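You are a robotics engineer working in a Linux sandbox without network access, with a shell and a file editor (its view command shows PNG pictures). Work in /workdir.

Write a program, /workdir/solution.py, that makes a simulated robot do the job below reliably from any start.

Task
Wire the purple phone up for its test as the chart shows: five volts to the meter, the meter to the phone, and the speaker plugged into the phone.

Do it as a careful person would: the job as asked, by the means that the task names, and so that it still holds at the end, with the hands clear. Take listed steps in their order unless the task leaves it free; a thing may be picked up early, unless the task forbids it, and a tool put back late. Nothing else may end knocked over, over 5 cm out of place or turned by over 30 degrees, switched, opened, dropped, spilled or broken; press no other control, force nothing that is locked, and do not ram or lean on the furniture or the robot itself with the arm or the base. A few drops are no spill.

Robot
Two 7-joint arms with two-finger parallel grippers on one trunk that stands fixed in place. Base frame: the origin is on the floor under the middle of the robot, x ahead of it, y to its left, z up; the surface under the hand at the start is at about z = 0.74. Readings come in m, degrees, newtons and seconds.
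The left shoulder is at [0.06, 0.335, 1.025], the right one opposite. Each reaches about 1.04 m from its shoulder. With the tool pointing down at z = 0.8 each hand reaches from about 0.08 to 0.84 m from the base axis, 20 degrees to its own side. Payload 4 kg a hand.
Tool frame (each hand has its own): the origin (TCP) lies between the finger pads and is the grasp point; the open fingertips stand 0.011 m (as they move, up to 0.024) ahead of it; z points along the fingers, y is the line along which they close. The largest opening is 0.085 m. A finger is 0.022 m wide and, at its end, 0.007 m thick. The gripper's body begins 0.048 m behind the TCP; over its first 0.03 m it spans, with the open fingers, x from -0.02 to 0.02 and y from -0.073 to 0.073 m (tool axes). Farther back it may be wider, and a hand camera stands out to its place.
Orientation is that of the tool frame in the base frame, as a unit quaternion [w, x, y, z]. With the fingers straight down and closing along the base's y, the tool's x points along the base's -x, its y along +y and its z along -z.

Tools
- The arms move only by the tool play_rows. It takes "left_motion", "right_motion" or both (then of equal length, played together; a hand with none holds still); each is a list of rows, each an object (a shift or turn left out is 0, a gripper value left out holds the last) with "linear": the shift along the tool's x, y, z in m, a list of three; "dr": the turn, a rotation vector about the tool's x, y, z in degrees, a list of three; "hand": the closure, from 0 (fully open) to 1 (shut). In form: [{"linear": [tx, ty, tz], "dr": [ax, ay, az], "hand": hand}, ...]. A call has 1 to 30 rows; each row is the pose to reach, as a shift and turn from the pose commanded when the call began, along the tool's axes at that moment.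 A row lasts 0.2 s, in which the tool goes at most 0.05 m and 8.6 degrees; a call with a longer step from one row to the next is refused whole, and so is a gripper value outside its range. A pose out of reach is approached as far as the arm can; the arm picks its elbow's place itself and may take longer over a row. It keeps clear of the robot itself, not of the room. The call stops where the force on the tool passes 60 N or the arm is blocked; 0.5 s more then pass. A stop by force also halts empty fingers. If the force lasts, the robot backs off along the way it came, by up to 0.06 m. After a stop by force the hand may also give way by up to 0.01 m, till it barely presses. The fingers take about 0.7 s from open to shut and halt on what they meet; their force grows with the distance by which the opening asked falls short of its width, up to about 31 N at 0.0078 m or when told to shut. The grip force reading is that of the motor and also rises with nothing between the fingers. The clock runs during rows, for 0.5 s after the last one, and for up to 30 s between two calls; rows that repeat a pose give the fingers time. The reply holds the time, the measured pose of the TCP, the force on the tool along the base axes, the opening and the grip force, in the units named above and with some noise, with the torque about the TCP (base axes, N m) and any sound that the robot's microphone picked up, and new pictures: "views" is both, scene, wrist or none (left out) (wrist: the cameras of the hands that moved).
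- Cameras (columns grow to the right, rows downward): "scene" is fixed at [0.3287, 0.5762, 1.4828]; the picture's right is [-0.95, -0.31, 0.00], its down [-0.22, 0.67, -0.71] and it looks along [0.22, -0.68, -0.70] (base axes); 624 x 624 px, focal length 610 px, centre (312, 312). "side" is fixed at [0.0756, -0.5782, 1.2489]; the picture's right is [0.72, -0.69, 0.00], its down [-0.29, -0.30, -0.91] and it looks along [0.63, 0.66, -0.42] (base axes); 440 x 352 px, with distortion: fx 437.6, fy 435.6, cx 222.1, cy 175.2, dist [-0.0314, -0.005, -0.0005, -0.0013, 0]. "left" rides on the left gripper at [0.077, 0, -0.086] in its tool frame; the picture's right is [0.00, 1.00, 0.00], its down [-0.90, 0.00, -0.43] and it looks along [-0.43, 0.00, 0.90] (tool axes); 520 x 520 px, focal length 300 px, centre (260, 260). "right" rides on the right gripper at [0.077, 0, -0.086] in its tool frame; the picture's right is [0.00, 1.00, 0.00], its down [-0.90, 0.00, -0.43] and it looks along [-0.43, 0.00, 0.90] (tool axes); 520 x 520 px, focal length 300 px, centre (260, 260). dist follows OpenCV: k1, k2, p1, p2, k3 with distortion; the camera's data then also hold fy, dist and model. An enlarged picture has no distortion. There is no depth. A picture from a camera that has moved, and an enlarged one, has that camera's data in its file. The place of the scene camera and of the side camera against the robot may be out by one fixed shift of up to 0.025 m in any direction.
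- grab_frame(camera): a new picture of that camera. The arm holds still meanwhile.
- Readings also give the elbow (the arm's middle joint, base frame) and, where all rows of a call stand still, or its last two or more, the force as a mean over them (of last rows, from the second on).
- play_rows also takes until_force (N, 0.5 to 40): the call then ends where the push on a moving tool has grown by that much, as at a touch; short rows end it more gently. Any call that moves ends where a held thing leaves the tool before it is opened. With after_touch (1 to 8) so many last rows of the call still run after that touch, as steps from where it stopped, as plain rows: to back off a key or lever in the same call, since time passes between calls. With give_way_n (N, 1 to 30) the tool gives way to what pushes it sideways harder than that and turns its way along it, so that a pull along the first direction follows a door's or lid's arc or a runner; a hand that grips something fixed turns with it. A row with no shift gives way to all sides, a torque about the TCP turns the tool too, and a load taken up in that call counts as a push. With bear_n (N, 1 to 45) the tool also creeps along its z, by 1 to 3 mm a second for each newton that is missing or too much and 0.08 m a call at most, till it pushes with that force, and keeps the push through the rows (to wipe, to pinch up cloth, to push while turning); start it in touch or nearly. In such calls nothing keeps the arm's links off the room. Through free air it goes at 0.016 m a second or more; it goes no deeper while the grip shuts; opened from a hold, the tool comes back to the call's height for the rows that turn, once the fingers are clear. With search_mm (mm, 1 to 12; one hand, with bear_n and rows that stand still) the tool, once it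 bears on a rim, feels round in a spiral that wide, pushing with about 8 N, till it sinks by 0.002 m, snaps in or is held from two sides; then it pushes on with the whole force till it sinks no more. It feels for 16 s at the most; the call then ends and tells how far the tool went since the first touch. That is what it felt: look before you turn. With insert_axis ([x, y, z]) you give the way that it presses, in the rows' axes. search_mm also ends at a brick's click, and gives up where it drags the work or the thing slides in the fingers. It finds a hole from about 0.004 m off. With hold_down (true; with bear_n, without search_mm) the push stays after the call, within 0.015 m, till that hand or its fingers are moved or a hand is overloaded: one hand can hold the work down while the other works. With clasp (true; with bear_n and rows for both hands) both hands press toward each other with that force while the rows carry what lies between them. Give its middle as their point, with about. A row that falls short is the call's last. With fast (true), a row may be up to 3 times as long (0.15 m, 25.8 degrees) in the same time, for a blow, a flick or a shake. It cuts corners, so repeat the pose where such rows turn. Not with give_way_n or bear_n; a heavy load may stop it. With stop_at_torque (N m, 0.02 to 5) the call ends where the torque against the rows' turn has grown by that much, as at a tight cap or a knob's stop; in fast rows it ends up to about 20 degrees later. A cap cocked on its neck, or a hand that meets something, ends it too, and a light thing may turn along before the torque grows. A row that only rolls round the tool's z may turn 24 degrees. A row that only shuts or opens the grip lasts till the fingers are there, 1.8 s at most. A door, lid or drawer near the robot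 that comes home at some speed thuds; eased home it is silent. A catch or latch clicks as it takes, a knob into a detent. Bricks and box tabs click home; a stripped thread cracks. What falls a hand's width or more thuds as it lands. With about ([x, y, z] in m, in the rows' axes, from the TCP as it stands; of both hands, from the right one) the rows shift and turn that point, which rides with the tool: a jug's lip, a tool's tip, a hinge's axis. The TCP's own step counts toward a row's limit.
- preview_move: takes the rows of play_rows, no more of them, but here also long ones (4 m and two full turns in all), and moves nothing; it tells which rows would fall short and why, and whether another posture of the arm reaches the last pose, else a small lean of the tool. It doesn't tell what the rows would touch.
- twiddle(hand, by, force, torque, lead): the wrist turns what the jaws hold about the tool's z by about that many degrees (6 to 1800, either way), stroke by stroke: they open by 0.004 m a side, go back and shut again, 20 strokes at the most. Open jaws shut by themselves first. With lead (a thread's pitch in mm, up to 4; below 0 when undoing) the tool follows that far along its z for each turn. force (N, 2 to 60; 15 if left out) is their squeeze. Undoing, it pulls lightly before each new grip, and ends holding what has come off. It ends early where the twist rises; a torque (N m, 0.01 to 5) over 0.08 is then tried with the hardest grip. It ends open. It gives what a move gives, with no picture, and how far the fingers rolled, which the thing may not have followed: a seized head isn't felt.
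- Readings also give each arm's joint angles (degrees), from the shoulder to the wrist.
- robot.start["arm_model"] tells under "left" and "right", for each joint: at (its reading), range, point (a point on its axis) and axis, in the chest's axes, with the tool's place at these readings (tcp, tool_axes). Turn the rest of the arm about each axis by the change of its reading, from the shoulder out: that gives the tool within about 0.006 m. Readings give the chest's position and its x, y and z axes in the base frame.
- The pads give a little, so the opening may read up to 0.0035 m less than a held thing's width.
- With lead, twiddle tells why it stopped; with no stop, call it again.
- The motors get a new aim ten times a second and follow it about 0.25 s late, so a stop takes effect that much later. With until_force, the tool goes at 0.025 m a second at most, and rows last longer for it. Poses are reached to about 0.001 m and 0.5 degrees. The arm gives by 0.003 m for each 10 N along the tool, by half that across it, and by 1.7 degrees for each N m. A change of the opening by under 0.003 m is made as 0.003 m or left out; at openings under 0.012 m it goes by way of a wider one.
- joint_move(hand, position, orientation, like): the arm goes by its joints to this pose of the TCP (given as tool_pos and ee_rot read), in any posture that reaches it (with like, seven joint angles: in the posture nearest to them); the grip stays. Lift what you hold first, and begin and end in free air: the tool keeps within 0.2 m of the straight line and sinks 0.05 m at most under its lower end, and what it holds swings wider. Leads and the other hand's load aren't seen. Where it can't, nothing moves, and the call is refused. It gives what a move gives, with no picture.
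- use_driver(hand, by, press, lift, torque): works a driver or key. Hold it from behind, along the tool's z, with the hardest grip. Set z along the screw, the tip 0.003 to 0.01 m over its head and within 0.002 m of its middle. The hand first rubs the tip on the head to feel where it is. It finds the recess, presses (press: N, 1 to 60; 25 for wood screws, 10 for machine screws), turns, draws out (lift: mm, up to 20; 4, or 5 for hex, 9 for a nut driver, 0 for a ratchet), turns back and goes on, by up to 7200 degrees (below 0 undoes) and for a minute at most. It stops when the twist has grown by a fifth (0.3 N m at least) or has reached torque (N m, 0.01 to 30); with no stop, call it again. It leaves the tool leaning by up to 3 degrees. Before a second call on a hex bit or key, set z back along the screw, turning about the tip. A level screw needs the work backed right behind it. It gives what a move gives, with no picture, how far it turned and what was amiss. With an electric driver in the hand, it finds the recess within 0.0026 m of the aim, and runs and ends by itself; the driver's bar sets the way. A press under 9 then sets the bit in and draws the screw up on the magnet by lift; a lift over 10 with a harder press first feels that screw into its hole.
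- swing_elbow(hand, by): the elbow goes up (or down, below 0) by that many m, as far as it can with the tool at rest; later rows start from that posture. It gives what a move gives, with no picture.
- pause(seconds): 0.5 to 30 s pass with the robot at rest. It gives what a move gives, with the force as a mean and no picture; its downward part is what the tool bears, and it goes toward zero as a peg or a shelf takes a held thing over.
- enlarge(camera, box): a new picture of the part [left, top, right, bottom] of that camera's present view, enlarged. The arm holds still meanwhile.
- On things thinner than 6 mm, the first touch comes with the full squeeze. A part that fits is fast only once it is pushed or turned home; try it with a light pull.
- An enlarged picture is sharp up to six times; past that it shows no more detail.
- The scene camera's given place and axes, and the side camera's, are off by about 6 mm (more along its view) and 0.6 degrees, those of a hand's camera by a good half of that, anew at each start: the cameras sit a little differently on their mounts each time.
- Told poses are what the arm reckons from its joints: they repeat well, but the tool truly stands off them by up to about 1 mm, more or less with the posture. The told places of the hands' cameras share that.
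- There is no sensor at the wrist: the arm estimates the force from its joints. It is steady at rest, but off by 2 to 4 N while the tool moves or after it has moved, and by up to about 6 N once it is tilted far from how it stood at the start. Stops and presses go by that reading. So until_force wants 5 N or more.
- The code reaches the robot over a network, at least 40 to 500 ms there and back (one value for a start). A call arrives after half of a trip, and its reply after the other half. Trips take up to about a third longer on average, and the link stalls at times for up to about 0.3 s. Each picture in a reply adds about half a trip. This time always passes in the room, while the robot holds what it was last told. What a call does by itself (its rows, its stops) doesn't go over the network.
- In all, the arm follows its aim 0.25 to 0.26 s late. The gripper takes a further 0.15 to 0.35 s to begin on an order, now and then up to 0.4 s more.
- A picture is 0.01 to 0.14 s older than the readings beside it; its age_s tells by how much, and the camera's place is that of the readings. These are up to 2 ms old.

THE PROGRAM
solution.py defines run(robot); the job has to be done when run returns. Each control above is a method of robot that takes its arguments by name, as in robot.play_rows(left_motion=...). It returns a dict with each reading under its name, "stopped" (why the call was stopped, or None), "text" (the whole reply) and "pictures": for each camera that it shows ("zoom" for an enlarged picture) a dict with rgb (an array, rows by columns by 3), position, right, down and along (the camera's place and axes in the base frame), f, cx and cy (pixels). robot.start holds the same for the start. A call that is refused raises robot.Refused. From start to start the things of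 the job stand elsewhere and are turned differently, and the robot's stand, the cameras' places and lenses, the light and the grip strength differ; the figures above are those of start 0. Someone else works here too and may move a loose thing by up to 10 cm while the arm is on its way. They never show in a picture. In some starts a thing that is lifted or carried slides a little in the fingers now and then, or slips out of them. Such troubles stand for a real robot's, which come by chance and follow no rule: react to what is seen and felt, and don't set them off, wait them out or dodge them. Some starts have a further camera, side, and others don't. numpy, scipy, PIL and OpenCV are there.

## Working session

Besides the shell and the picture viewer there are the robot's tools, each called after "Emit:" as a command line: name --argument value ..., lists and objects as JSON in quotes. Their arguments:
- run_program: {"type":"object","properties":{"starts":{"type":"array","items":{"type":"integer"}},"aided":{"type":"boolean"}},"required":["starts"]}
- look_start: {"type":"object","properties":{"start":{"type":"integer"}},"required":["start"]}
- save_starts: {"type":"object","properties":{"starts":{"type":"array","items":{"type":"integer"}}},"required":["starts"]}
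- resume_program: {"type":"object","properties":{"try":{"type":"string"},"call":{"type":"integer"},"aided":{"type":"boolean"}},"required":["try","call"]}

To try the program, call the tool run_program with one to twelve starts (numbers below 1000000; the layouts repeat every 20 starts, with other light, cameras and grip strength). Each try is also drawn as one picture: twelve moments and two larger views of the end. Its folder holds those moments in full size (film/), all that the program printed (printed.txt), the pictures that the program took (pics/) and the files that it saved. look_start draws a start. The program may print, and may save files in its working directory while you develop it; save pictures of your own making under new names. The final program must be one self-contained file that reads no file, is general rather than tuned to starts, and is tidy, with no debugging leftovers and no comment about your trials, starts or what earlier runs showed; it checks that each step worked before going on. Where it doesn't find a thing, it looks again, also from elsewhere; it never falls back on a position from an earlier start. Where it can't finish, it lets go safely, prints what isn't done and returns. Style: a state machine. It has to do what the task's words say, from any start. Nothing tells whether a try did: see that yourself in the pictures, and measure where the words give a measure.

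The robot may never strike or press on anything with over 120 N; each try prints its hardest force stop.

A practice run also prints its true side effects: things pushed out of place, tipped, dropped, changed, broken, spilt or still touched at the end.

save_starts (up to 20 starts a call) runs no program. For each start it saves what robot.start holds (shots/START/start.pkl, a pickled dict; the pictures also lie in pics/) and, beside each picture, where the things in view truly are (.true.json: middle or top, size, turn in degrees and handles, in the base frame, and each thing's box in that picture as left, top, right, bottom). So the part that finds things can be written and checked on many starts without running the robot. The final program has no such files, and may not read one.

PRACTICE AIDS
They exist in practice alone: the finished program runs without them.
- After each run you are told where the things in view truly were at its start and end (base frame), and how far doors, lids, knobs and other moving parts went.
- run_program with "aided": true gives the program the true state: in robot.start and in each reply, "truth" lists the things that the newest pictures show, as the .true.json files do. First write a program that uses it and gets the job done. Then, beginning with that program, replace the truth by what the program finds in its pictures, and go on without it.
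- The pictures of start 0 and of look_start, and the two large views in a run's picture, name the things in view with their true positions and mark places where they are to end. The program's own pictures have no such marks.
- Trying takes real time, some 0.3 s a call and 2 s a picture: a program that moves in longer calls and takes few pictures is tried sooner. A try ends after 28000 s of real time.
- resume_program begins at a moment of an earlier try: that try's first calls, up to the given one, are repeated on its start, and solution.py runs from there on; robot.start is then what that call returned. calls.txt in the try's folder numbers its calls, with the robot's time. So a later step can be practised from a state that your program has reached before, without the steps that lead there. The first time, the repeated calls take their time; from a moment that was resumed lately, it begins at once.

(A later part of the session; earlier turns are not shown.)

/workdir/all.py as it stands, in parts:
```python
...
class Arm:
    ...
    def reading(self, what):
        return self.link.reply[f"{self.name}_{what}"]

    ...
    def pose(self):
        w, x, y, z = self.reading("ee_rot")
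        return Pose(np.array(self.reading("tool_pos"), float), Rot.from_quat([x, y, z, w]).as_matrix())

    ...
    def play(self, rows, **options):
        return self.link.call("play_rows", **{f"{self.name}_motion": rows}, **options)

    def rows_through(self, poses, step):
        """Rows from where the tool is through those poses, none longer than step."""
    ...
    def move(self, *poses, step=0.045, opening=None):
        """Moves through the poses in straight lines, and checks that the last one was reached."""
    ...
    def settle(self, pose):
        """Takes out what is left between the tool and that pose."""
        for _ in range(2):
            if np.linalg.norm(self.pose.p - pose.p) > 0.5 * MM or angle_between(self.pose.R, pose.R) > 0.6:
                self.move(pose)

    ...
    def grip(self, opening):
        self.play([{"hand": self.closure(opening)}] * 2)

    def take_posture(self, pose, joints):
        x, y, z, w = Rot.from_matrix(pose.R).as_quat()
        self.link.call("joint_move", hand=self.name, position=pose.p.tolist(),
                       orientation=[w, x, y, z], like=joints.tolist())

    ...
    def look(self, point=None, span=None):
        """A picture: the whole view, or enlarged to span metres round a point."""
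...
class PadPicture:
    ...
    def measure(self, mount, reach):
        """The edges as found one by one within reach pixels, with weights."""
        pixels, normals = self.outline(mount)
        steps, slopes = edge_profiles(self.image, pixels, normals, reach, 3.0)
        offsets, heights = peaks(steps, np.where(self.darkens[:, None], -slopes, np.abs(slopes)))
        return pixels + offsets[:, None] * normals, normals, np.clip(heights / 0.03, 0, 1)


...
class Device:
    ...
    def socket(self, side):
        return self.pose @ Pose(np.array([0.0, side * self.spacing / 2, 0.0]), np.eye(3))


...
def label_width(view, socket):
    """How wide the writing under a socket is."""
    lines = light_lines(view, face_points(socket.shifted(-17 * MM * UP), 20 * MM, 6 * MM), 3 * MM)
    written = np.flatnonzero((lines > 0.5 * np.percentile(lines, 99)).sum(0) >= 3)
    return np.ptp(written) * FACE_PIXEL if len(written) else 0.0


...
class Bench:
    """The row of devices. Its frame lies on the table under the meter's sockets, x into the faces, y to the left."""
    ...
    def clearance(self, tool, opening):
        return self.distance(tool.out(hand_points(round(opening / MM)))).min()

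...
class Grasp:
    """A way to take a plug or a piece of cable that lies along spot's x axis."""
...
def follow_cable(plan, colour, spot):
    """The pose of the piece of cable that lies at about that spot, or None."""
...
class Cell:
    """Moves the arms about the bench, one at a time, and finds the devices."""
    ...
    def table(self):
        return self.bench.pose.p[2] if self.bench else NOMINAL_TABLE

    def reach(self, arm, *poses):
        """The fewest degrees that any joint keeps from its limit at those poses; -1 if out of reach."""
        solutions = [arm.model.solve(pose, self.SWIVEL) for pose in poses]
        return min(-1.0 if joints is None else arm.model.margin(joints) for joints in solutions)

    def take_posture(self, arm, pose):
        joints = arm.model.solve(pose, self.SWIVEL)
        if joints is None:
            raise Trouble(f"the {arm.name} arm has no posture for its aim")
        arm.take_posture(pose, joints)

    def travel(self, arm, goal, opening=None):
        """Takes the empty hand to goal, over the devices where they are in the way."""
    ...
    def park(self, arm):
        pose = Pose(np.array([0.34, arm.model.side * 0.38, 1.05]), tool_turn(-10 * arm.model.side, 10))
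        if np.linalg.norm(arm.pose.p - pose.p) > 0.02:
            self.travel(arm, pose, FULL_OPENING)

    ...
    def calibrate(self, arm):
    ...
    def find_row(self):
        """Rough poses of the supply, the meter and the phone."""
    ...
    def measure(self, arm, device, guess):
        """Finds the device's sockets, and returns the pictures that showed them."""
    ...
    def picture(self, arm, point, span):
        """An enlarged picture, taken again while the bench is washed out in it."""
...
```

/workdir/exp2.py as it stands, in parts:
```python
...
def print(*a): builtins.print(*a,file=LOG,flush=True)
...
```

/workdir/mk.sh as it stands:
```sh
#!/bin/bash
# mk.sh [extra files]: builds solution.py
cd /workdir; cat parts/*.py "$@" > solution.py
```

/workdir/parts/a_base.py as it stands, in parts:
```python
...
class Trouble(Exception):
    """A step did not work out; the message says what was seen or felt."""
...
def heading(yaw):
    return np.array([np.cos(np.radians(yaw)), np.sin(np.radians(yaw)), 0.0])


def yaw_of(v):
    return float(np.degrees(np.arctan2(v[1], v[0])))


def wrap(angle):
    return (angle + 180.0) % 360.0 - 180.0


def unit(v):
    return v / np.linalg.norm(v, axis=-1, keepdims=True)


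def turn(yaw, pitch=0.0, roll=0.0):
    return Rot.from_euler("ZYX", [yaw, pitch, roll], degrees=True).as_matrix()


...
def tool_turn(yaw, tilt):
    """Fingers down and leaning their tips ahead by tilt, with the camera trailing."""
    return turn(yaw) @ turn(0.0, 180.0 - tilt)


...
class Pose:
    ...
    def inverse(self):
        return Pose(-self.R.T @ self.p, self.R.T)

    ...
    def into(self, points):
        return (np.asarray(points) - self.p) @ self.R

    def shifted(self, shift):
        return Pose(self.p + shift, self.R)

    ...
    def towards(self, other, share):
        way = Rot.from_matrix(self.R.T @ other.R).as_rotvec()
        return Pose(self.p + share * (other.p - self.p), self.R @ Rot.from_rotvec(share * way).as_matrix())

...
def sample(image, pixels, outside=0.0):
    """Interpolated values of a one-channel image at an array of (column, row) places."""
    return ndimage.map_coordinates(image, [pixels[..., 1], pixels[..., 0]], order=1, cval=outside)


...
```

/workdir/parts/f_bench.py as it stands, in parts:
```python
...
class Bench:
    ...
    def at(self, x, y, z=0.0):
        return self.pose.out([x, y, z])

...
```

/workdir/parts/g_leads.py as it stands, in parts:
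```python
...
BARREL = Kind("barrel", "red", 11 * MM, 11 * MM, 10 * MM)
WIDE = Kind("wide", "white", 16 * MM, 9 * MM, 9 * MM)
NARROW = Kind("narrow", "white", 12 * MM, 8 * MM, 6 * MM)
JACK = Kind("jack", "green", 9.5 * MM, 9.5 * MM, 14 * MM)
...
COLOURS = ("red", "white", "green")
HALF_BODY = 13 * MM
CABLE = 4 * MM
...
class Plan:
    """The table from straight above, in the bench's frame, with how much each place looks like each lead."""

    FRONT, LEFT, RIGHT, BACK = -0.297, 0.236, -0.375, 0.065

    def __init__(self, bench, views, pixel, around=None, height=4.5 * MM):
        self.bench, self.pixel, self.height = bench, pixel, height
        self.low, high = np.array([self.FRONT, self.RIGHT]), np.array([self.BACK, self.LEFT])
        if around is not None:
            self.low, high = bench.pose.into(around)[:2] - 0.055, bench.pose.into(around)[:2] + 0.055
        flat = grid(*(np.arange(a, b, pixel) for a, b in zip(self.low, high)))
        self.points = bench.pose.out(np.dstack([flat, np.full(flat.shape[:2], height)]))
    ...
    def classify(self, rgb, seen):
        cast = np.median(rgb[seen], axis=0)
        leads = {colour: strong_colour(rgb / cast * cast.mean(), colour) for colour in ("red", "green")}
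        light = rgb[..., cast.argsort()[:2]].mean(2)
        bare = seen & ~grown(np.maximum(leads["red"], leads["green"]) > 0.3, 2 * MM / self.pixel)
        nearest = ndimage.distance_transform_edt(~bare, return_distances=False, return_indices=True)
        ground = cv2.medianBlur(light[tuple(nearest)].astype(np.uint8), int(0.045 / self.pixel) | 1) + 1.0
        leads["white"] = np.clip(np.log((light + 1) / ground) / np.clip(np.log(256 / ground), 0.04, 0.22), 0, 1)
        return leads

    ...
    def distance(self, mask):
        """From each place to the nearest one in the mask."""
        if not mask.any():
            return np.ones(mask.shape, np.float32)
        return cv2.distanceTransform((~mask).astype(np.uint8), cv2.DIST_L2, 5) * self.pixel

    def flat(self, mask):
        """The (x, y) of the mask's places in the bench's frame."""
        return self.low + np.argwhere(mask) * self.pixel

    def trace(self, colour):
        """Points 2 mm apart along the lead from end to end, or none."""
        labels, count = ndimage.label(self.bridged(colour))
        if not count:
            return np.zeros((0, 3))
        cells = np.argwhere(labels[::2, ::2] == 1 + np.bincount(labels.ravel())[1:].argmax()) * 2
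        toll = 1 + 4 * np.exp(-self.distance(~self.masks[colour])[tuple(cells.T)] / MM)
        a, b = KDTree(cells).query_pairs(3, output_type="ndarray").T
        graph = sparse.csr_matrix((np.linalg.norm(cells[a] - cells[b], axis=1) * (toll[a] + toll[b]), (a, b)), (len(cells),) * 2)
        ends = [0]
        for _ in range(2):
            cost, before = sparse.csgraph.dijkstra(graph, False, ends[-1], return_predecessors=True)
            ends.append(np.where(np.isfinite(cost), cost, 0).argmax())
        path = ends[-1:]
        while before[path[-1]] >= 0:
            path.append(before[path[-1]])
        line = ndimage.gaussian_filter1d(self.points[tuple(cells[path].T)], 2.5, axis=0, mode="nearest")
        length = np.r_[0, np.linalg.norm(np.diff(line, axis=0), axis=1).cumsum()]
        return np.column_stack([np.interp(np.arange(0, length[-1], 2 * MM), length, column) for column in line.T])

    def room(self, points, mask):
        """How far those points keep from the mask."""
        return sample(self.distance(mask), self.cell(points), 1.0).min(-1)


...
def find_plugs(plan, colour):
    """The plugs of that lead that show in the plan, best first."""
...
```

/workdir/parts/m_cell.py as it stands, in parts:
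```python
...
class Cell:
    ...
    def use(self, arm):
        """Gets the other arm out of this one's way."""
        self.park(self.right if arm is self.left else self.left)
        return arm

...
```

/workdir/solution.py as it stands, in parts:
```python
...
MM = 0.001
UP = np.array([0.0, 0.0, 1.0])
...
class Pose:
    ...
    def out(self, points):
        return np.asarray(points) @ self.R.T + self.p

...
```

View /workdir/v/a.png

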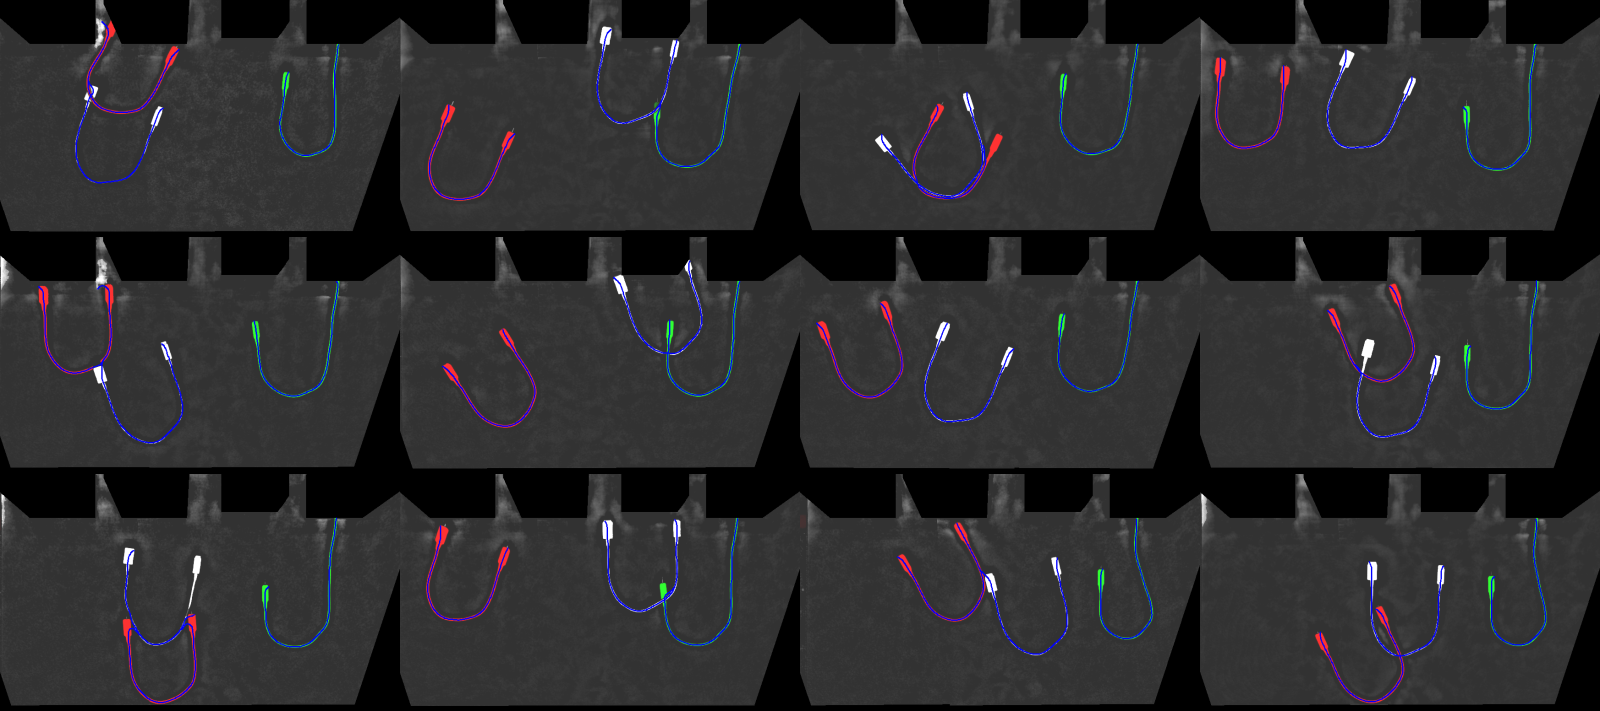

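```bash
cd /workdir && python - <<'E'
s=open('parts/g_leads.py').read()
s=s.replace('''        ends = [0]
        for _ in range(2):
            cost, before = sparse.csgraph.dijkstra(graph, False, ends[-1], return_predecessors=True)
            ends.append(np.where(np.isfinite(cost), cost, 0).argmax())
        path = ends[-1:]
''','''        ends = [toll.argmin()]
        for _ in range(2):
            hops = sparse.csgraph.dijkstra(graph, False, ends[-1], unweighted=True)
            ends.append(np.where(np.isfinite(hops) & (toll < 3), hops, 0).argmax())
        before = sparse.csgraph.dijkstra(graph, False, ends[-2], return_predecessors=True)[1]
        path = ends[-1:]
''')
s=s.replace('''int(0.045 / self.pixel) | 1) + 1.0
''','''int(0.045 / self.pixel) | 1) + 1.0
        ground = np.maximum(ground, 0.87 * np.median(light[seen]))
''').replace("-0.297, 0.236,","-0.297, 0.233,")
open('parts/g_leads.py','w').write(s)
E
cat > parts/n_hand.py <<'E'


# ---------------------------------------------------------------- handling

class Handler:
    """Takes up plugs and cables, carries them, and pushes plugs home."""

    def __init__(self, cell):
        self.cell, self.bench = cell, cell.bench
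        self.table = {arm: cell.table for arm in cell.arms}
        self.holding = None

    def feasible(self, grasp, *goals):
        """Whether the hand can get to that grasp, and from there to those poses."""
        tool = grasp.tool(self.table[grasp.arm])
        way = [tool.shifted(UP * height) for height in (0.0, HOVER, 0.08, 0.12)]
        return (all(self.bench.clearance(pose, grasp.opening) > 2.5 * MM for pose in way)
                and self.cell.reach(grasp.arm, tool, tool.shifted(UP * self.cell.SAFE_HEIGHT), *goals) > 6)

    def look_again(self, grasp):
        """From just above, corrects the grasp to where its thing now lies."""
        height = 0.9 * grasp.kind.height if grasp.kind else CABLE / 2
        view = self.cell.picture(grasp.arm, grasp.spot.p, 0.085)
        plan = Plan(self.bench, [view], 0.35 * MM, grasp.spot.p, height)
        if grasp.kind:
            spots = [plug.pose for plug in find_plugs(plan, grasp.colour) if plug.kind == grasp.kind and plug.score > 0.55]
        else:
            spots = [follow_cable(plan, grasp.colour, grasp.spot)]
        for spot in spots:
            if spot and np.linalg.norm(spot.p - grasp.spot.p) < 10 * MM and abs(wrap(spot.yaw - grasp.spot.yaw)) < 20:
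                note('refined', grasp.spot.into(spot.p) / MM, wrap(spot.yaw - grasp.spot.yaw))
                grasp.spot = spot
                return
        raise Trouble(f"the {grasp.colour} lead is no longer where it was seen")

    def touch_down(self, arm, goal):
        """Lowers the tool to goal, whose height it finds by touching the table."""
        arm.move(goal.shifted(UP * 14 * MM))
        arm.settle(goal.shifted(UP * 14 * MM))
        way = [goal.shifted(UP * 4 * MM), goal.shifted(UP * -4 * MM)]
        rows = arm.rows_through(way[:1], 4 * MM)
        rows += arm.rows_through(way, MM)[-9:]
        touched = arm.play(rows, until_force=7)["stopped"]
        height = arm.pose.p[2] - goal.p[2]
        note('touch', round(height / MM, 2), touched, arm.reading('wrist_force'))
        if not touched or height > 3 * MM:
            raise Trouble("the fingers didn't come down on the bare table")
        self.table[arm] += height
        arm.move(goal.shifted(UP * (height + 0.7 * MM)))

    def take(self, grasp):
        arm = self.cell.use(grasp.arm)
        self.cell.travel(arm, grasp.tool(self.table[arm] + HOVER), grasp.opening)
        self.look_again(grasp)
        if self.bench.clearance(grasp.tool(self.table[arm]), grasp.opening) < MM:
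            raise Trouble(f"the {grasp.colour} lead lies too near a device")
        self.touch_down(arm, grasp.tool(self.table[arm]))
        self.holding = grasp
        arm.grip(0.0)
        note('grip', arm.opening, arm.reading('gripper_force'))
        self.check_grip(grasp)

    def check_grip(self, grasp):
        if not max(grasp.width - 3 * MM, 1.2 * MM) < grasp.arm.opening < grasp.width + 1.5 * MM:
            raise Trouble(f"the fingers don't hold the {grasp.colour} lead as meant: they are {grasp.arm.opening / MM:.1f} mm apart")

    def let_go(self, arm, gap=8 * MM):
        arm.grip(max(arm.opening + gap, 13 * MM))
        self.holding = None
        arm.move(arm.pose.shifted(UP * 30 * MM), step=0.015)

    def lay(self, grasp, goal, trail):
        """Lifts what is held, and lays it down at goal with a last stretch along trail."""
        arm, start = grasp.arm, grasp.arm.pose
        away = -heading(self.bench.yaw) * np.clip(self.bench.pose.into(start.p)[0] + 0.17, 0.0, 0.04)
        lifted = start.shifted(away + UP * 0.11)
        arm.move(start.shifted(away + UP * 0.03), lifted, step=0.02)
        above = goal.shifted(UP * 0.11 - trail)
        arm.move(above, step=0.025)
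        self.check_grip(grasp)
        arm.move(goal.shifted(UP * 0.05 - 0.7 * trail), goal.shifted(UP * 0.015 - 0.2 * trail), goal.shifted(UP * 2 * MM), step=0.015)
        self.let_go(arm)

    def held_pose(self, grasp):
        """The gripped plug in the tool frame: the pads have centred and squared it."""
        tool = grasp.arm.pose
        middle = tool.into(np.r_[grasp.spot.p[:2], self.table[grasp.arm] + grasp.kind.height / 2])
        return Pose(middle * [1, 0, 1], tool_turn(0, grasp.tilt).T)

    @staticmethod
    def before(socket, kind, held, gap):
        """The tool's pose with the plug's tip that far before the socket."""
        return socket.shifted(-socket.R[:, 0] * (HALF_BODY + kind.tip + gap)) @ held.inverse()

    def bring(self, grasp, held, socket, run_up):
        arm, start = grasp.arm, grasp.arm.pose
        staging = self.before(socket, grasp.kind, held, run_up)
        high = staging.p[2] + 0.02
        away = -heading(self.bench.yaw) * np.clip(self.bench.pose.into(grasp.spot.p)[0] + 0.06, 0.0, 0.04)
        arm.move(start.shifted(UP * 0.012), start.shifted(away + UP * (high - start.p[2])), staging.shifted(UP * 0.02),
                 self.before(socket, grasp.kind, held, 0.02), step=0.02)
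        self.check_grip(grasp)

    def press(self, grasp, held, socket):
        arm = grasp.arm
        arm.move(self.before(socket, grasp.kind, held, 4 * MM), step=0.01)
        arm.settle(self.before(socket, grasp.kind, held, 4 * MM))
        axis = (arm.pose.R.T @ socket.R[:, 0]).tolist()
        for force, search in ((22, {"search_mm": 5}), (34, {}), (45, {})):
            reply = arm.play([{}] * (3 if search else 8), bear_n=force, insert_axis=axis, **search)
            off = socket.into((arm.pose @ held).out([HALF_BODY, 0, 0]))
            note('press', force, (off / MM).round(1), reply['stopped'], [l for l in reply['text'].split('\n') if 'heard' in l or 'since' in l], arm.reading('wrist_force'))
            if "snap" in reply["text"] or off[0] < 2 * MM - grasp.kind.tip:
                break
        return "snap" in reply["text"], off
E
cat > parts/p_job.py <<'E'


# ---------------------------------------------------------------- the job

@dataclass
class Joint:
    """One plug-and-socket connection of the chart."""
    name: str
    kind: Kind
    socket: Pose
    made: bool = False


class Job:
    """The state machine: each state is a method that returns the next one."""

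    MAX_SETBACKS = 14

    def __init__(self, robot):
        self.cell = Cell(robot)
        self.joints = []
        self.moved = []
        self.setbacks = 0
        self.handler = self.plan = self.grasp = self.joint = self.held = None

    def run(self):
        state = self.prepare
        while state:
            note('---', state.__name__, self.cell.link.reply['time_s'])
            try:
                state = state()
            except Trouble as trouble:
                print(f"Setback: {trouble}.")
                note('SETBACK', trouble)
                self.setbacks += 1
                state = self.recover if self.handler and self.setbacks <= self.MAX_SETBACKS else None

    def prepare(self):
        for arm in self.cell.arms:
            self.cell.take_posture(arm, Pose(np.array([0.40, arm.model.side * 0.18, 1.05]), tool_turn(0, 20)))
            self.cell.calibrate(arm)
        return self.find_sockets

    def find_sockets(self):
        cell = self.cell
        supply, meter, phone = cell.find_row()
        cell.measure(cell.use(cell.right), cell.phone, phone)
        views = cell.measure(cell.use(cell.left), cell.supply, supply)
        cell.measure(cell.left, cell.meter, meter)
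        note('heights', [round(d.pose.p[2] / MM, 1) for d in (cell.supply, cell.meter, cell.phone)])
        five_volts = min((1, -1), key=lambda side: sum(label_width(view, cell.supply.socket(side)) for view in views))
        cell.bench = Bench(cell.supply, cell.meter, cell.phone)
        self.handler = Handler(cell)
        self.joints = [Joint("red lead to the meter's IN", BARREL, cell.meter.socket(1)),
                       Joint("red lead to the supply's 5 V", BARREL, cell.supply.socket(five_volts)),
                       Joint("white lead to the meter's OUT", WIDE, cell.meter.socket(-1)),
                       Joint("white lead to the phone's USB", NARROW, cell.phone.socket(1)),
                       Joint("speaker's lead to the phone's jack", JACK, cell.phone.socket(-1))]
        return self.survey

    def open_joints(self, colour):
        return [joint for joint in self.joints if joint.kind.colour == colour and not joint.made]

    def loose(self, colour):
        return not any(joint.made for joint in self.joints if joint.kind.colour == colour)

    def lane(self, colour):
        """The bench's y of the sockets that the lead goes to."""
        return [self.cell.bench.pose.into(joint.socket.p)[1] for joint in self.joints if joint.kind.colour == colour]

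    def survey(self):
        colour = next((colour for colour in COLOURS if self.open_joints(colour)), None)
        if colour is None:
            return self.finish
        self.plan = self.cell.survey(self.cell.left if colour != "green" else self.cell.right)
        snapshot(self)
        for other in self.in_the_way(colour):
            if self.choose_relay(other):
                return self.relay
        if self.choose_plug(colour):
            return self.pick
        if self.choose_relay(colour):
            return self.relay
        raise Trouble(f"no way to take the {colour} lead was seen")

    def lies_in(self, colour, low, high):
        x, y = self.plan.flat(self.plan.masks[colour]).T
        return ((x > -0.21) & (low < y) & (y < high)).sum() * self.plan.pixel ** 2 > 30 * MM ** 2

    def covered(self, colour, by):
        line = self.plan.trace(colour)
        return sample(self.plan.masks[by].astype(float), self.plan.cell(line)).sum() * 2 * MM

    def in_the_way(self, colour):
        """The leads to lay elsewhere before this one is wired, the likeliest first."""
        if colour == "green" or not self.loose(colour) or len(self.moved) >= 5:
            return []
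        later = COLOURS[COLOURS.index(colour) + 1]
        lane, later_lane = self.lane(colour), self.lane(later)
        masks = self.plan.masks
        crossing = max(self.covered(colour, later), self.covered(later, colour)) > 2 * MM
        on_top = crossing and self.covered(later, colour) > self.covered(colour, later)
        blocked = self.lies_in(later, min(lane) - 0.02, max(lane) + 0.03)
        note('way', crossing, on_top, blocked, self.covered(colour, later), self.covered(later, colour))
        if not blocked and (on_top or not crossing):
            return []
        order = [later, colour]
        if on_top or (not crossing and self.lies_in(colour, min(later_lane) - 0.02, max(later_lane) + 0.01)):
            order.reverse()
        return sorted(order, key=self.moved.count)

    def arms_for(self, point):
        return self.cell.arms if self.cell.bench.pose.into(point)[1] > -0.08 else self.cell.arms[::-1]

    def choose_relay(self, colour):
        """Picks a piece of that lead's cable to take, and where to lay it, so that the lead comes to its lane."""
        bench, line = self.cell.bench, self.plan.trace(colour)
        if len(line) < 50:
            return False
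        bend = len(line) // 2
        now = Pose(line[bend], turn(yaw_of(line[0] + line[-1] - 2 * line[bend])))
        home = Pose(bench.at(-0.225, np.mean(self.lane(colour)) + {"red": 0.055, "white": -0.004, "green": -0.075}[colour], self.plan.height), bench.pose.R)
        if colour == "green":
            home = home.shifted(0.025 * heading(bench.yaw))
        for index in sorted(range(24, len(line) - 24, 3), key=lambda index: abs(index - bend)):
            for tilt, flip, arm in itertools.product((0, 20), (1, -1), self.arms_for(line[index])):
                grasp = Grasp(arm, colour, Pose(line[index], turn(yaw_of(flip * (line[index + 4] - line[index - 4])))), tilt)
                if grasp.room(self.plan) < 1.5 * MM:
                    break
                tool = grasp.tool(self.handler.table[arm])
                goal = home @ now.inverse() @ tool
                trail = 0.05 * unit((goal.p - home.out([0.08, 0, 0])) * [1, 1, 0])
                if self.handler.feasible(grasp, goal, tool.towards(goal, 0.5), goal.shifted(UP * 0.11 - trail)):
                    self.grasp, self.goal, self.trail = grasp, goal, trail
                    note('relay', colour, index, len(line), arm.name, tilt, bench.pose.into(tool.p), bench.pose.into(goal.p))
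                    return True
        return False

    def relay(self):
        self.moved.append(self.grasp.colour)
        self.handler.take(self.grasp)
        self.handler.lay(self.grasp, self.goal, self.trail)
        return self.survey

    def choose_plug(self, colour):
        """Picks a plug of that lead which can be taken and brought to its socket."""
        bench, joints = self.cell.bench, self.open_joints(colour)
        plugs = [plug for plug in find_plugs(self.plan, colour) if plug.score > 0.55 and bench.distance(plug.pose.p) > 8 * MM]
        note('plugs', [(p.kind.name, round(p.score, 2), (bench.pose.into(p.pose.p)[:2] / MM).round(), round(wrap(p.pose.yaw - bench.yaw))) for p in plugs])
        pairs = [(joint, plug) for joint in joints for plug in plugs if plug.kind == joint.kind]
        if colour == "red" and len(joints) == 2 == len(plugs):
            plugs.sort(key=lambda plug: (plug.pose.p - bench.pose.p) @ heading(yaw_of(sum(p.pose.R[:, 0] for p in plugs[:])) + 90)) if False else None
            left = heading(yaw_of(plugs[0].pose.R[:, 0] + plugs[1].pose.R[:, 0]) + 90)
            pairs = list(zip(sorted(joints, key=lambda joint: bench.pose.into(joint.socket.p)[1]), sorted(plugs, key=lambda plug: plug.pose.p @ left)))
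        for tilt, (joint, plug) in itertools.product((10, 18), pairs):
            for arm in self.arms_for(joint.socket.p):
                grasp = Grasp(arm, colour, plug.pose, tilt, plug.kind)
                tool = grasp.tool(self.handler.table[arm])
                goal = joint.socket @ plug.pose.inverse() @ tool
                note('  try', joint.name, arm.name, tilt, round(grasp.room(self.plan) / MM, 1), round(bench.clearance(tool, grasp.opening) / MM, 1))
                if grasp.room(self.plan) > MM and self.handler.feasible(grasp, goal, tool.towards(goal, 0.5)):
                    self.grasp, self.joint = grasp, joint
                    return True
        return False

    def pick(self):
        self.handler.take(self.grasp)
        self.held = self.handler.held_pose(self.grasp)
        peek(self, 'taken')
        return self.carry

    def carry(self):
        first = len(self.open_joints(self.grasp.colour)) == 2
        self.handler.bring(self.grasp, self.held, self.joint.socket, 0.10 if first else 0.035)
        peek(self, 'carried')
        return self.insert

    def insert(self):
        snapped, off = self.handler.press(self.grasp, self.held, self.joint.socket)
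        peek(self, 'pressed')
        if not snapped:
            raise Trouble(f"the {self.joint.name} didn't snap in")
        self.handler.let_go(self.grasp.arm, 6 * MM)
        peek(self, 'released')
        self.joint.made = True
        return self.survey

    def recover(self):
        grasp = self.handler.holding
        if grasp:
            arm = grasp.arm
            if arm.opening > 1.2 * MM and arm.pose.p[2] > self.cell.table + 0.035:
                back = arm.pose.shifted(-heading(self.cell.bench.yaw) * np.clip(self.cell.bench.pose.into(arm.pose.p)[0] + 0.08, 0, 0.06))
                arm.move(back, back.shifted(UP * (grasp.tool(self.handler.table[arm] + 4 * MM).p[2] - back.p[2])), step=0.015)
            self.handler.let_go(arm)
        return self.survey

    def finish(self):
        for arm in self.cell.arms:
            self.cell.park(arm)


def run(robot):
    Job(robot).run()
E
sed -i '/if False else None/d' parts/p_job.py
cat > dbg.py <<'E'


import pickle, builtins, sys
LOG = open('log.txt', 'w'); DATA = []
np.set_printoptions(suppress=True, precision=3, linewidth=200, legacy='1.25')
def note(*a): builtins.print(*a, file=LOG, flush=True)
def keep(tag, arm, v, **k):
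    DATA.append(dict(tag=tag, arm=arm.name, rgb=v.rgb.astype(np.uint8), told=(v.pose.p, v.pose.R), f=v.f, centre=v.centre, tool=(arm.pose.p, arm.pose.R), opening=arm.opening, truth=arm.link.reply.get('truth'), time=arm.link.reply['time_s'], **k))
def snapshot(job):
    p = job.plan; im = np.dstack([p.seen * 60.] * 3)
    for c, col in (('red', (0, 0, 255)), ('green', (0, 255, 0)), ('white', (255, 255, 255))): im += p.leads[c][..., None] * np.array(col) * (.4 + .6 * p.masks[c][..., None])
    cv2.imwrite(f"plan_{int(job.cell.link.reply['time_s']):04d}.png", im.clip(0, 255).astype('uint8')[::-1, ::-1])
def peek(job, tag):
    g = job.grasp; arm = g.arm; P = arm.pose @ job.held if tag != 'released' else job.joint.socket.shifted(-job.joint.socket.R[:, 0] * HALF_BODY)
    v = arm.look(P.p, .055); keep(tag, arm, v, kind=g.kind.name, plug=(P.p, P.R), socket=(job.joint.socket.p, job.joint.socket.R), bench=[d.pose.p for d in (job.cell.supply, job.cell.meter, job.cell.phone)])
    T = [t for t in arm.link.reply.get('truth') or [] if g.kind.name in t['name'] and 'plug' in t['name']]
    if T:
        t = min(T, key=lambda t: np.linalg.norm(P.p - t['centre'])); o = dict(barrel=0, wide=.5, narrow=2, jack=-2)[g.kind.name]
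        note('   truth', tag, (P.into(t['centre']) / MM + [o, 0, 0]).round(1), round(wrap(t['yaw'] + 90 - P.yaw)), t['tilt'])
_run = run
def run(robot):
    try: _run(robot)
    finally: pickle.dump(DATA, open('data3.pkl', 'wb'))
E
./mk.sh dbg.py; python t_lead.py | grep -E '!|MISS|float' | cut -c1-170
```

```text
47 r b 0.82 0.3,-0.4,2 | b 0.88 1.2,-0.6,1 | w 0.95 2.8,-2.3,-0 | n 0.56 3.6,-4.5,-2 | j 0.87 2.3,-1.5,-0 EXTRA [('wide', np.float64(0.47))] 1.2
```

Emit:
run_program --starts '[60]' --aided true

```text
start 60: the program ran to its end; ended at 177 s after 110 calls; force stops 0; side effects: tr red a is still touched; picture: runs/012_start60/film.png
truly, at the start (base frame, m): red lead middle [0.48, 0.267, 0.742]; red barrel plug middle [0.572, 0.259, 0.745], turned -127.0 degrees; red barrel plug middle [0.511, 0.18, 0.745], turned -127.0 degrees; white lead middle [0.44, 0.044, 0.742]; wide white plug middle [0.533, 0.021, 0.744], turned -138.0 degrees; narrow white plug middle [0.454, -0.049, 0.744], turned -138.0 degrees; green lead middle [0.447, -0.169, 0.743]; green jack plug middle [0.478, -0.102, 0.745], turned -94.0 degrees; yellow foam pad middle [0.356, -0.336, 0.744], turned -99.0 degrees; silver pressure plate middle [0.518, -0.367, 0.745], turned -101.0 degrees
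truly, at the end (base frame, m): red lead middle [0.542, 0.138, 0.764]; red barrel plug middle [0.625, 0.169, 0.778], turned -100.0 degrees; red barrel plug middle [0.609, 0.078, 0.782], turned -101.0 degrees; white lead middle [0.44, 0.044, 0.742]; wide white plug middle [0.533, 0.021, 0.744], turned -138.0 degrees; narrow white plug middle [0.454, -0.049, 0.744], turned -138.0 degrees; green lead middle [0.447, -0.169, 0.743]; green jack plug middle [0.478, -0.102, 0.745], turned -94.0 degrees; yellow foam pad middle [0.356, -0.336, 0.744], turned -99.0 degrees; green rubber bed middle [0.338, -0.43, 0.744], turned -103.0 degrees; silver pressure plate middle [0.518, -0.367, 0.745], turned -101.0 degrees; gold phone body middle [0.5, -0.46, 0.744], turned -100.0 degrees; screen press middle [0.404, -0.564, 0.775], turned -101.0 degrees; white touch screen middle [0.45, -0.697, 0.755], turned -102.0 degrees
Setback: the left arm fell short of its aim.
Setback: the left arm fell short of its aim.
Setback: the left arm fell short of its aim.
Setback: the left arm fell short of its aim.
Setback: the left arm fell short of its aim.
Setback: the left arm fell short of its aim.
Setback: the left arm fell short of its aim.
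Setback: the left arm fell short of its aim.
Setback: the left arm fell short of its aim.
Setback: the left arm fell short of its aim.
Setback: the left arm fell short of its aim.
Setback: the left arm fell short of its aim.
Setback: the left arm fell short of its aim.
Setback: the left arm fell short of its aim.
Setback: the red lead is no longer where it was seen.
```

```bash
cd /workdir && ls && ls runs/012_start60 && cat runs/012_start60/log.txt | head -120 && cat runs/012_start60/printed.txt | head -30
```

```text
all.py
base.py
dbg.py
dd.py
dev.py
exp1.py
exp2.py
exp3.py
geo.py
log.txt
mk.sh
parts
pics
runs
shots
show.py
solution.py
start0
t_cal.py
t_cal2.py
t_lead.py
t_pad.py
t_sock.py
t_top.py
v
calls.txt
data3.pkl
film
film.png
log.txt
pics
plan_0044.png
plan_0080.png
plan_0119.png
plan_0128.png
plan_0137.png
plan_0147.png
plan_0155.png
plan_0163.png
plan_0171.png
printed.txt
solution.py
--- prepare 0.0
--- find_sockets 13.7
heights [783.6, 784.6, 783.8]
--- survey 41.6
way False False False 0.0 0.0
plugs [('barrel', 0.84, array([-125.,  106.]), -25), ('barrel', 0.72, array([-82., 195.]), -29)]
  try red lead to the meter's IN left 10 4.3 88.6
--- pick 44.4
refined [-1.32  -0.988  0.   ] -1.375098708313942
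touch -1.1 stopped in row 12 (left hand): the force on the tool changed by as much as was asked; the commanded pose now lies on the row's line, as far along as the tool got [0.2, 0.4, 1.0]
grip 0.0109 26.7
   truth taken [-0.1 -0.3  0.3] 0 90
--- carry 58.2
   truth carried [0.2 0.4 0. ] -1 90
--- insert 61.9
press 22 [ 1.2 -0.  -1.5] stopped in row 3 (left hand): it sank and bears again, or is held from two sides; the commanded pose is now the measured one ['the left tool went since the first touch: [0.0065, 0.0001, 0.0007]', 'heard: snap'] [-2.3, 0.9, 0.2]
   truth pressed [0.3 0.4 0. ] 0 88
   truth released [ 1.5  0.4 -1. ] 0 88
--- survey 77.5
plugs [('barrel', 0.83, array([-85., 171.]), 46), ('barrel', 0.63, array([-15.,  30.]), 0)]
  try red lead to the supply's 5 V left 10 5.0 28.4
--- pick 80.8
refined [-4.163  0.094  0.   ] -1.1871545209010606
touch -0.2 stopped in row 12 (left hand): the force on the tool changed by as much as was asked; the commanded pose now lies on the row's line, as far along as the tool got [-0.6, 0.0, 1.6]
grip 0.0109 26.2
   truth taken [0.7 0.5 0.5] 0 90
--- carry 94.6
   truth carried [ 0.5  0.2 -0.5] 0 90
--- insert 97.9
press 22 [-4.1 -0.4 -0.8] stopped in row 3 (left hand): it sank and bears again, or is held from two sides; the commanded pose is now the measured one ['the left tool went since the first touch: [0.0071, -0.0016, 0.0026]'] [-1.9, 0.4, -1.9]
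press 34 [ 1.1 -0.2 -3.8] None ['heard: snap'] [-30.4, 8.7, 5.4]
   truth pressed [-2.2 -0.5  0.3] 0 87
SETBACK the left arm fell short of its aim
--- recover 115.6
--- survey 115.6
SETBACK the left arm fell short of its aim
--- recover 116.7
--- survey 116.7
plugs [('barrel', 0.62, array([-15., 131.]), 0), ('barrel', 0.61, array([-15.,  30.]), -1)]
  try red lead to the supply's 5 V left 10 2.6 6.6
--- pick 119.3
SETBACK the left arm fell short of its aim
--- recover 124.2
--- survey 124.2
SETBACK the left arm fell short of its aim
--- recover 126.3
--- survey 126.3
plugs [('barrel', 0.63, array([-15., 129.]), 2), ('barrel', 0.62, array([-15.,  30.]), -1)]
  try red lead to the supply's 5 V left 10 1.7 6.0
--- pick 128.9
SETBACK the left arm fell short of its aim
--- recover 133.8
--- survey 133.8
SETBACK the left arm fell short of its aim
--- recover 135.2
--- survey 135.2
plugs [('barrel', 0.63, array([-15., 128.]), 2), ('barrel', 0.62, array([-15.,  29.]), -1)]
  try red lead to the supply's 5 V left 10 1.7 6.1
--- pick 137.1
SETBACK the left arm fell short of its aim
--- recover 142.5
--- survey 142.5
SETBACK the left arm fell short of its aim
--- recover 144.6
--- survey 144.6
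plugs [('barrel', 0.62, array([-15., 129.]), 3), ('barrel', 0.62, array([-15.,  30.]), 0)]
  try red lead to the supply's 5 V left 10 2.1 5.8
--- pick 147.2
SETBACK the left arm fell short of its aim
--- recover 152.0
--- survey 152.0
SETBACK the left arm fell short of its aim
--- recover 153.3
--- survey 153.3
plugs [('barrel', 0.62, array([-15., 128.]), 3), ('barrel', 0.62, array([-15.,  28.]), 0)]
  try red lead to the supply's 5 V left 10 2.0 5.9
--- pick 155.2
SETBACK the left arm fell short of its aim
--- recover 160.2
--- survey 160.2
SETBACK the left arm fell short of its aim
--- recover 161.7
--- survey 161.7
plugs [('barrel', 0.63, array([-15., 130.]), 3), ('barrel', 0.61, array([-15.,  30.]), -1)]
  try red lead to the supply's 5 V left 10 2.6 5.7
--- pick 163.6
SETBACK the left arm fell short of its aim
--- recover 168.5
--- survey 168.5
SETBACK the left arm fell short of its aim
--- recover 169.9
--- survey 169.9
plugs [('barrel', 0.63, array([-15., 129.]), 3), ('barrel', 0.62, array([-15.,  30.]), 0)]
  try red lead to the supply's 5 V left 10 2.6 5.8
--- pick 171.8
SETBACK the red lead is no longer where it was seen
Setback: the left arm fell short of its aim.
Setback: the left arm fell short of its aim.
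Setback: the left arm fell short of its aim.
Setback: the left arm fell short of its aim.
Setback: the left arm fell short of its aim.
Setback: the left arm fell short of its aim.
Setback: the left arm fell short of its aim.
Setback: the left arm fell short of its aim.
Setback: the left arm fell short of its aim.
Setback: the left arm fell short of its aim.
Setback: the left arm fell short of its aim.
Setback: the left arm fell short of its aim.
Setback: the left arm fell short of its aim.
Setback: the left arm fell short of its aim.
Setback: the red lead is no longer where it was seen.
```

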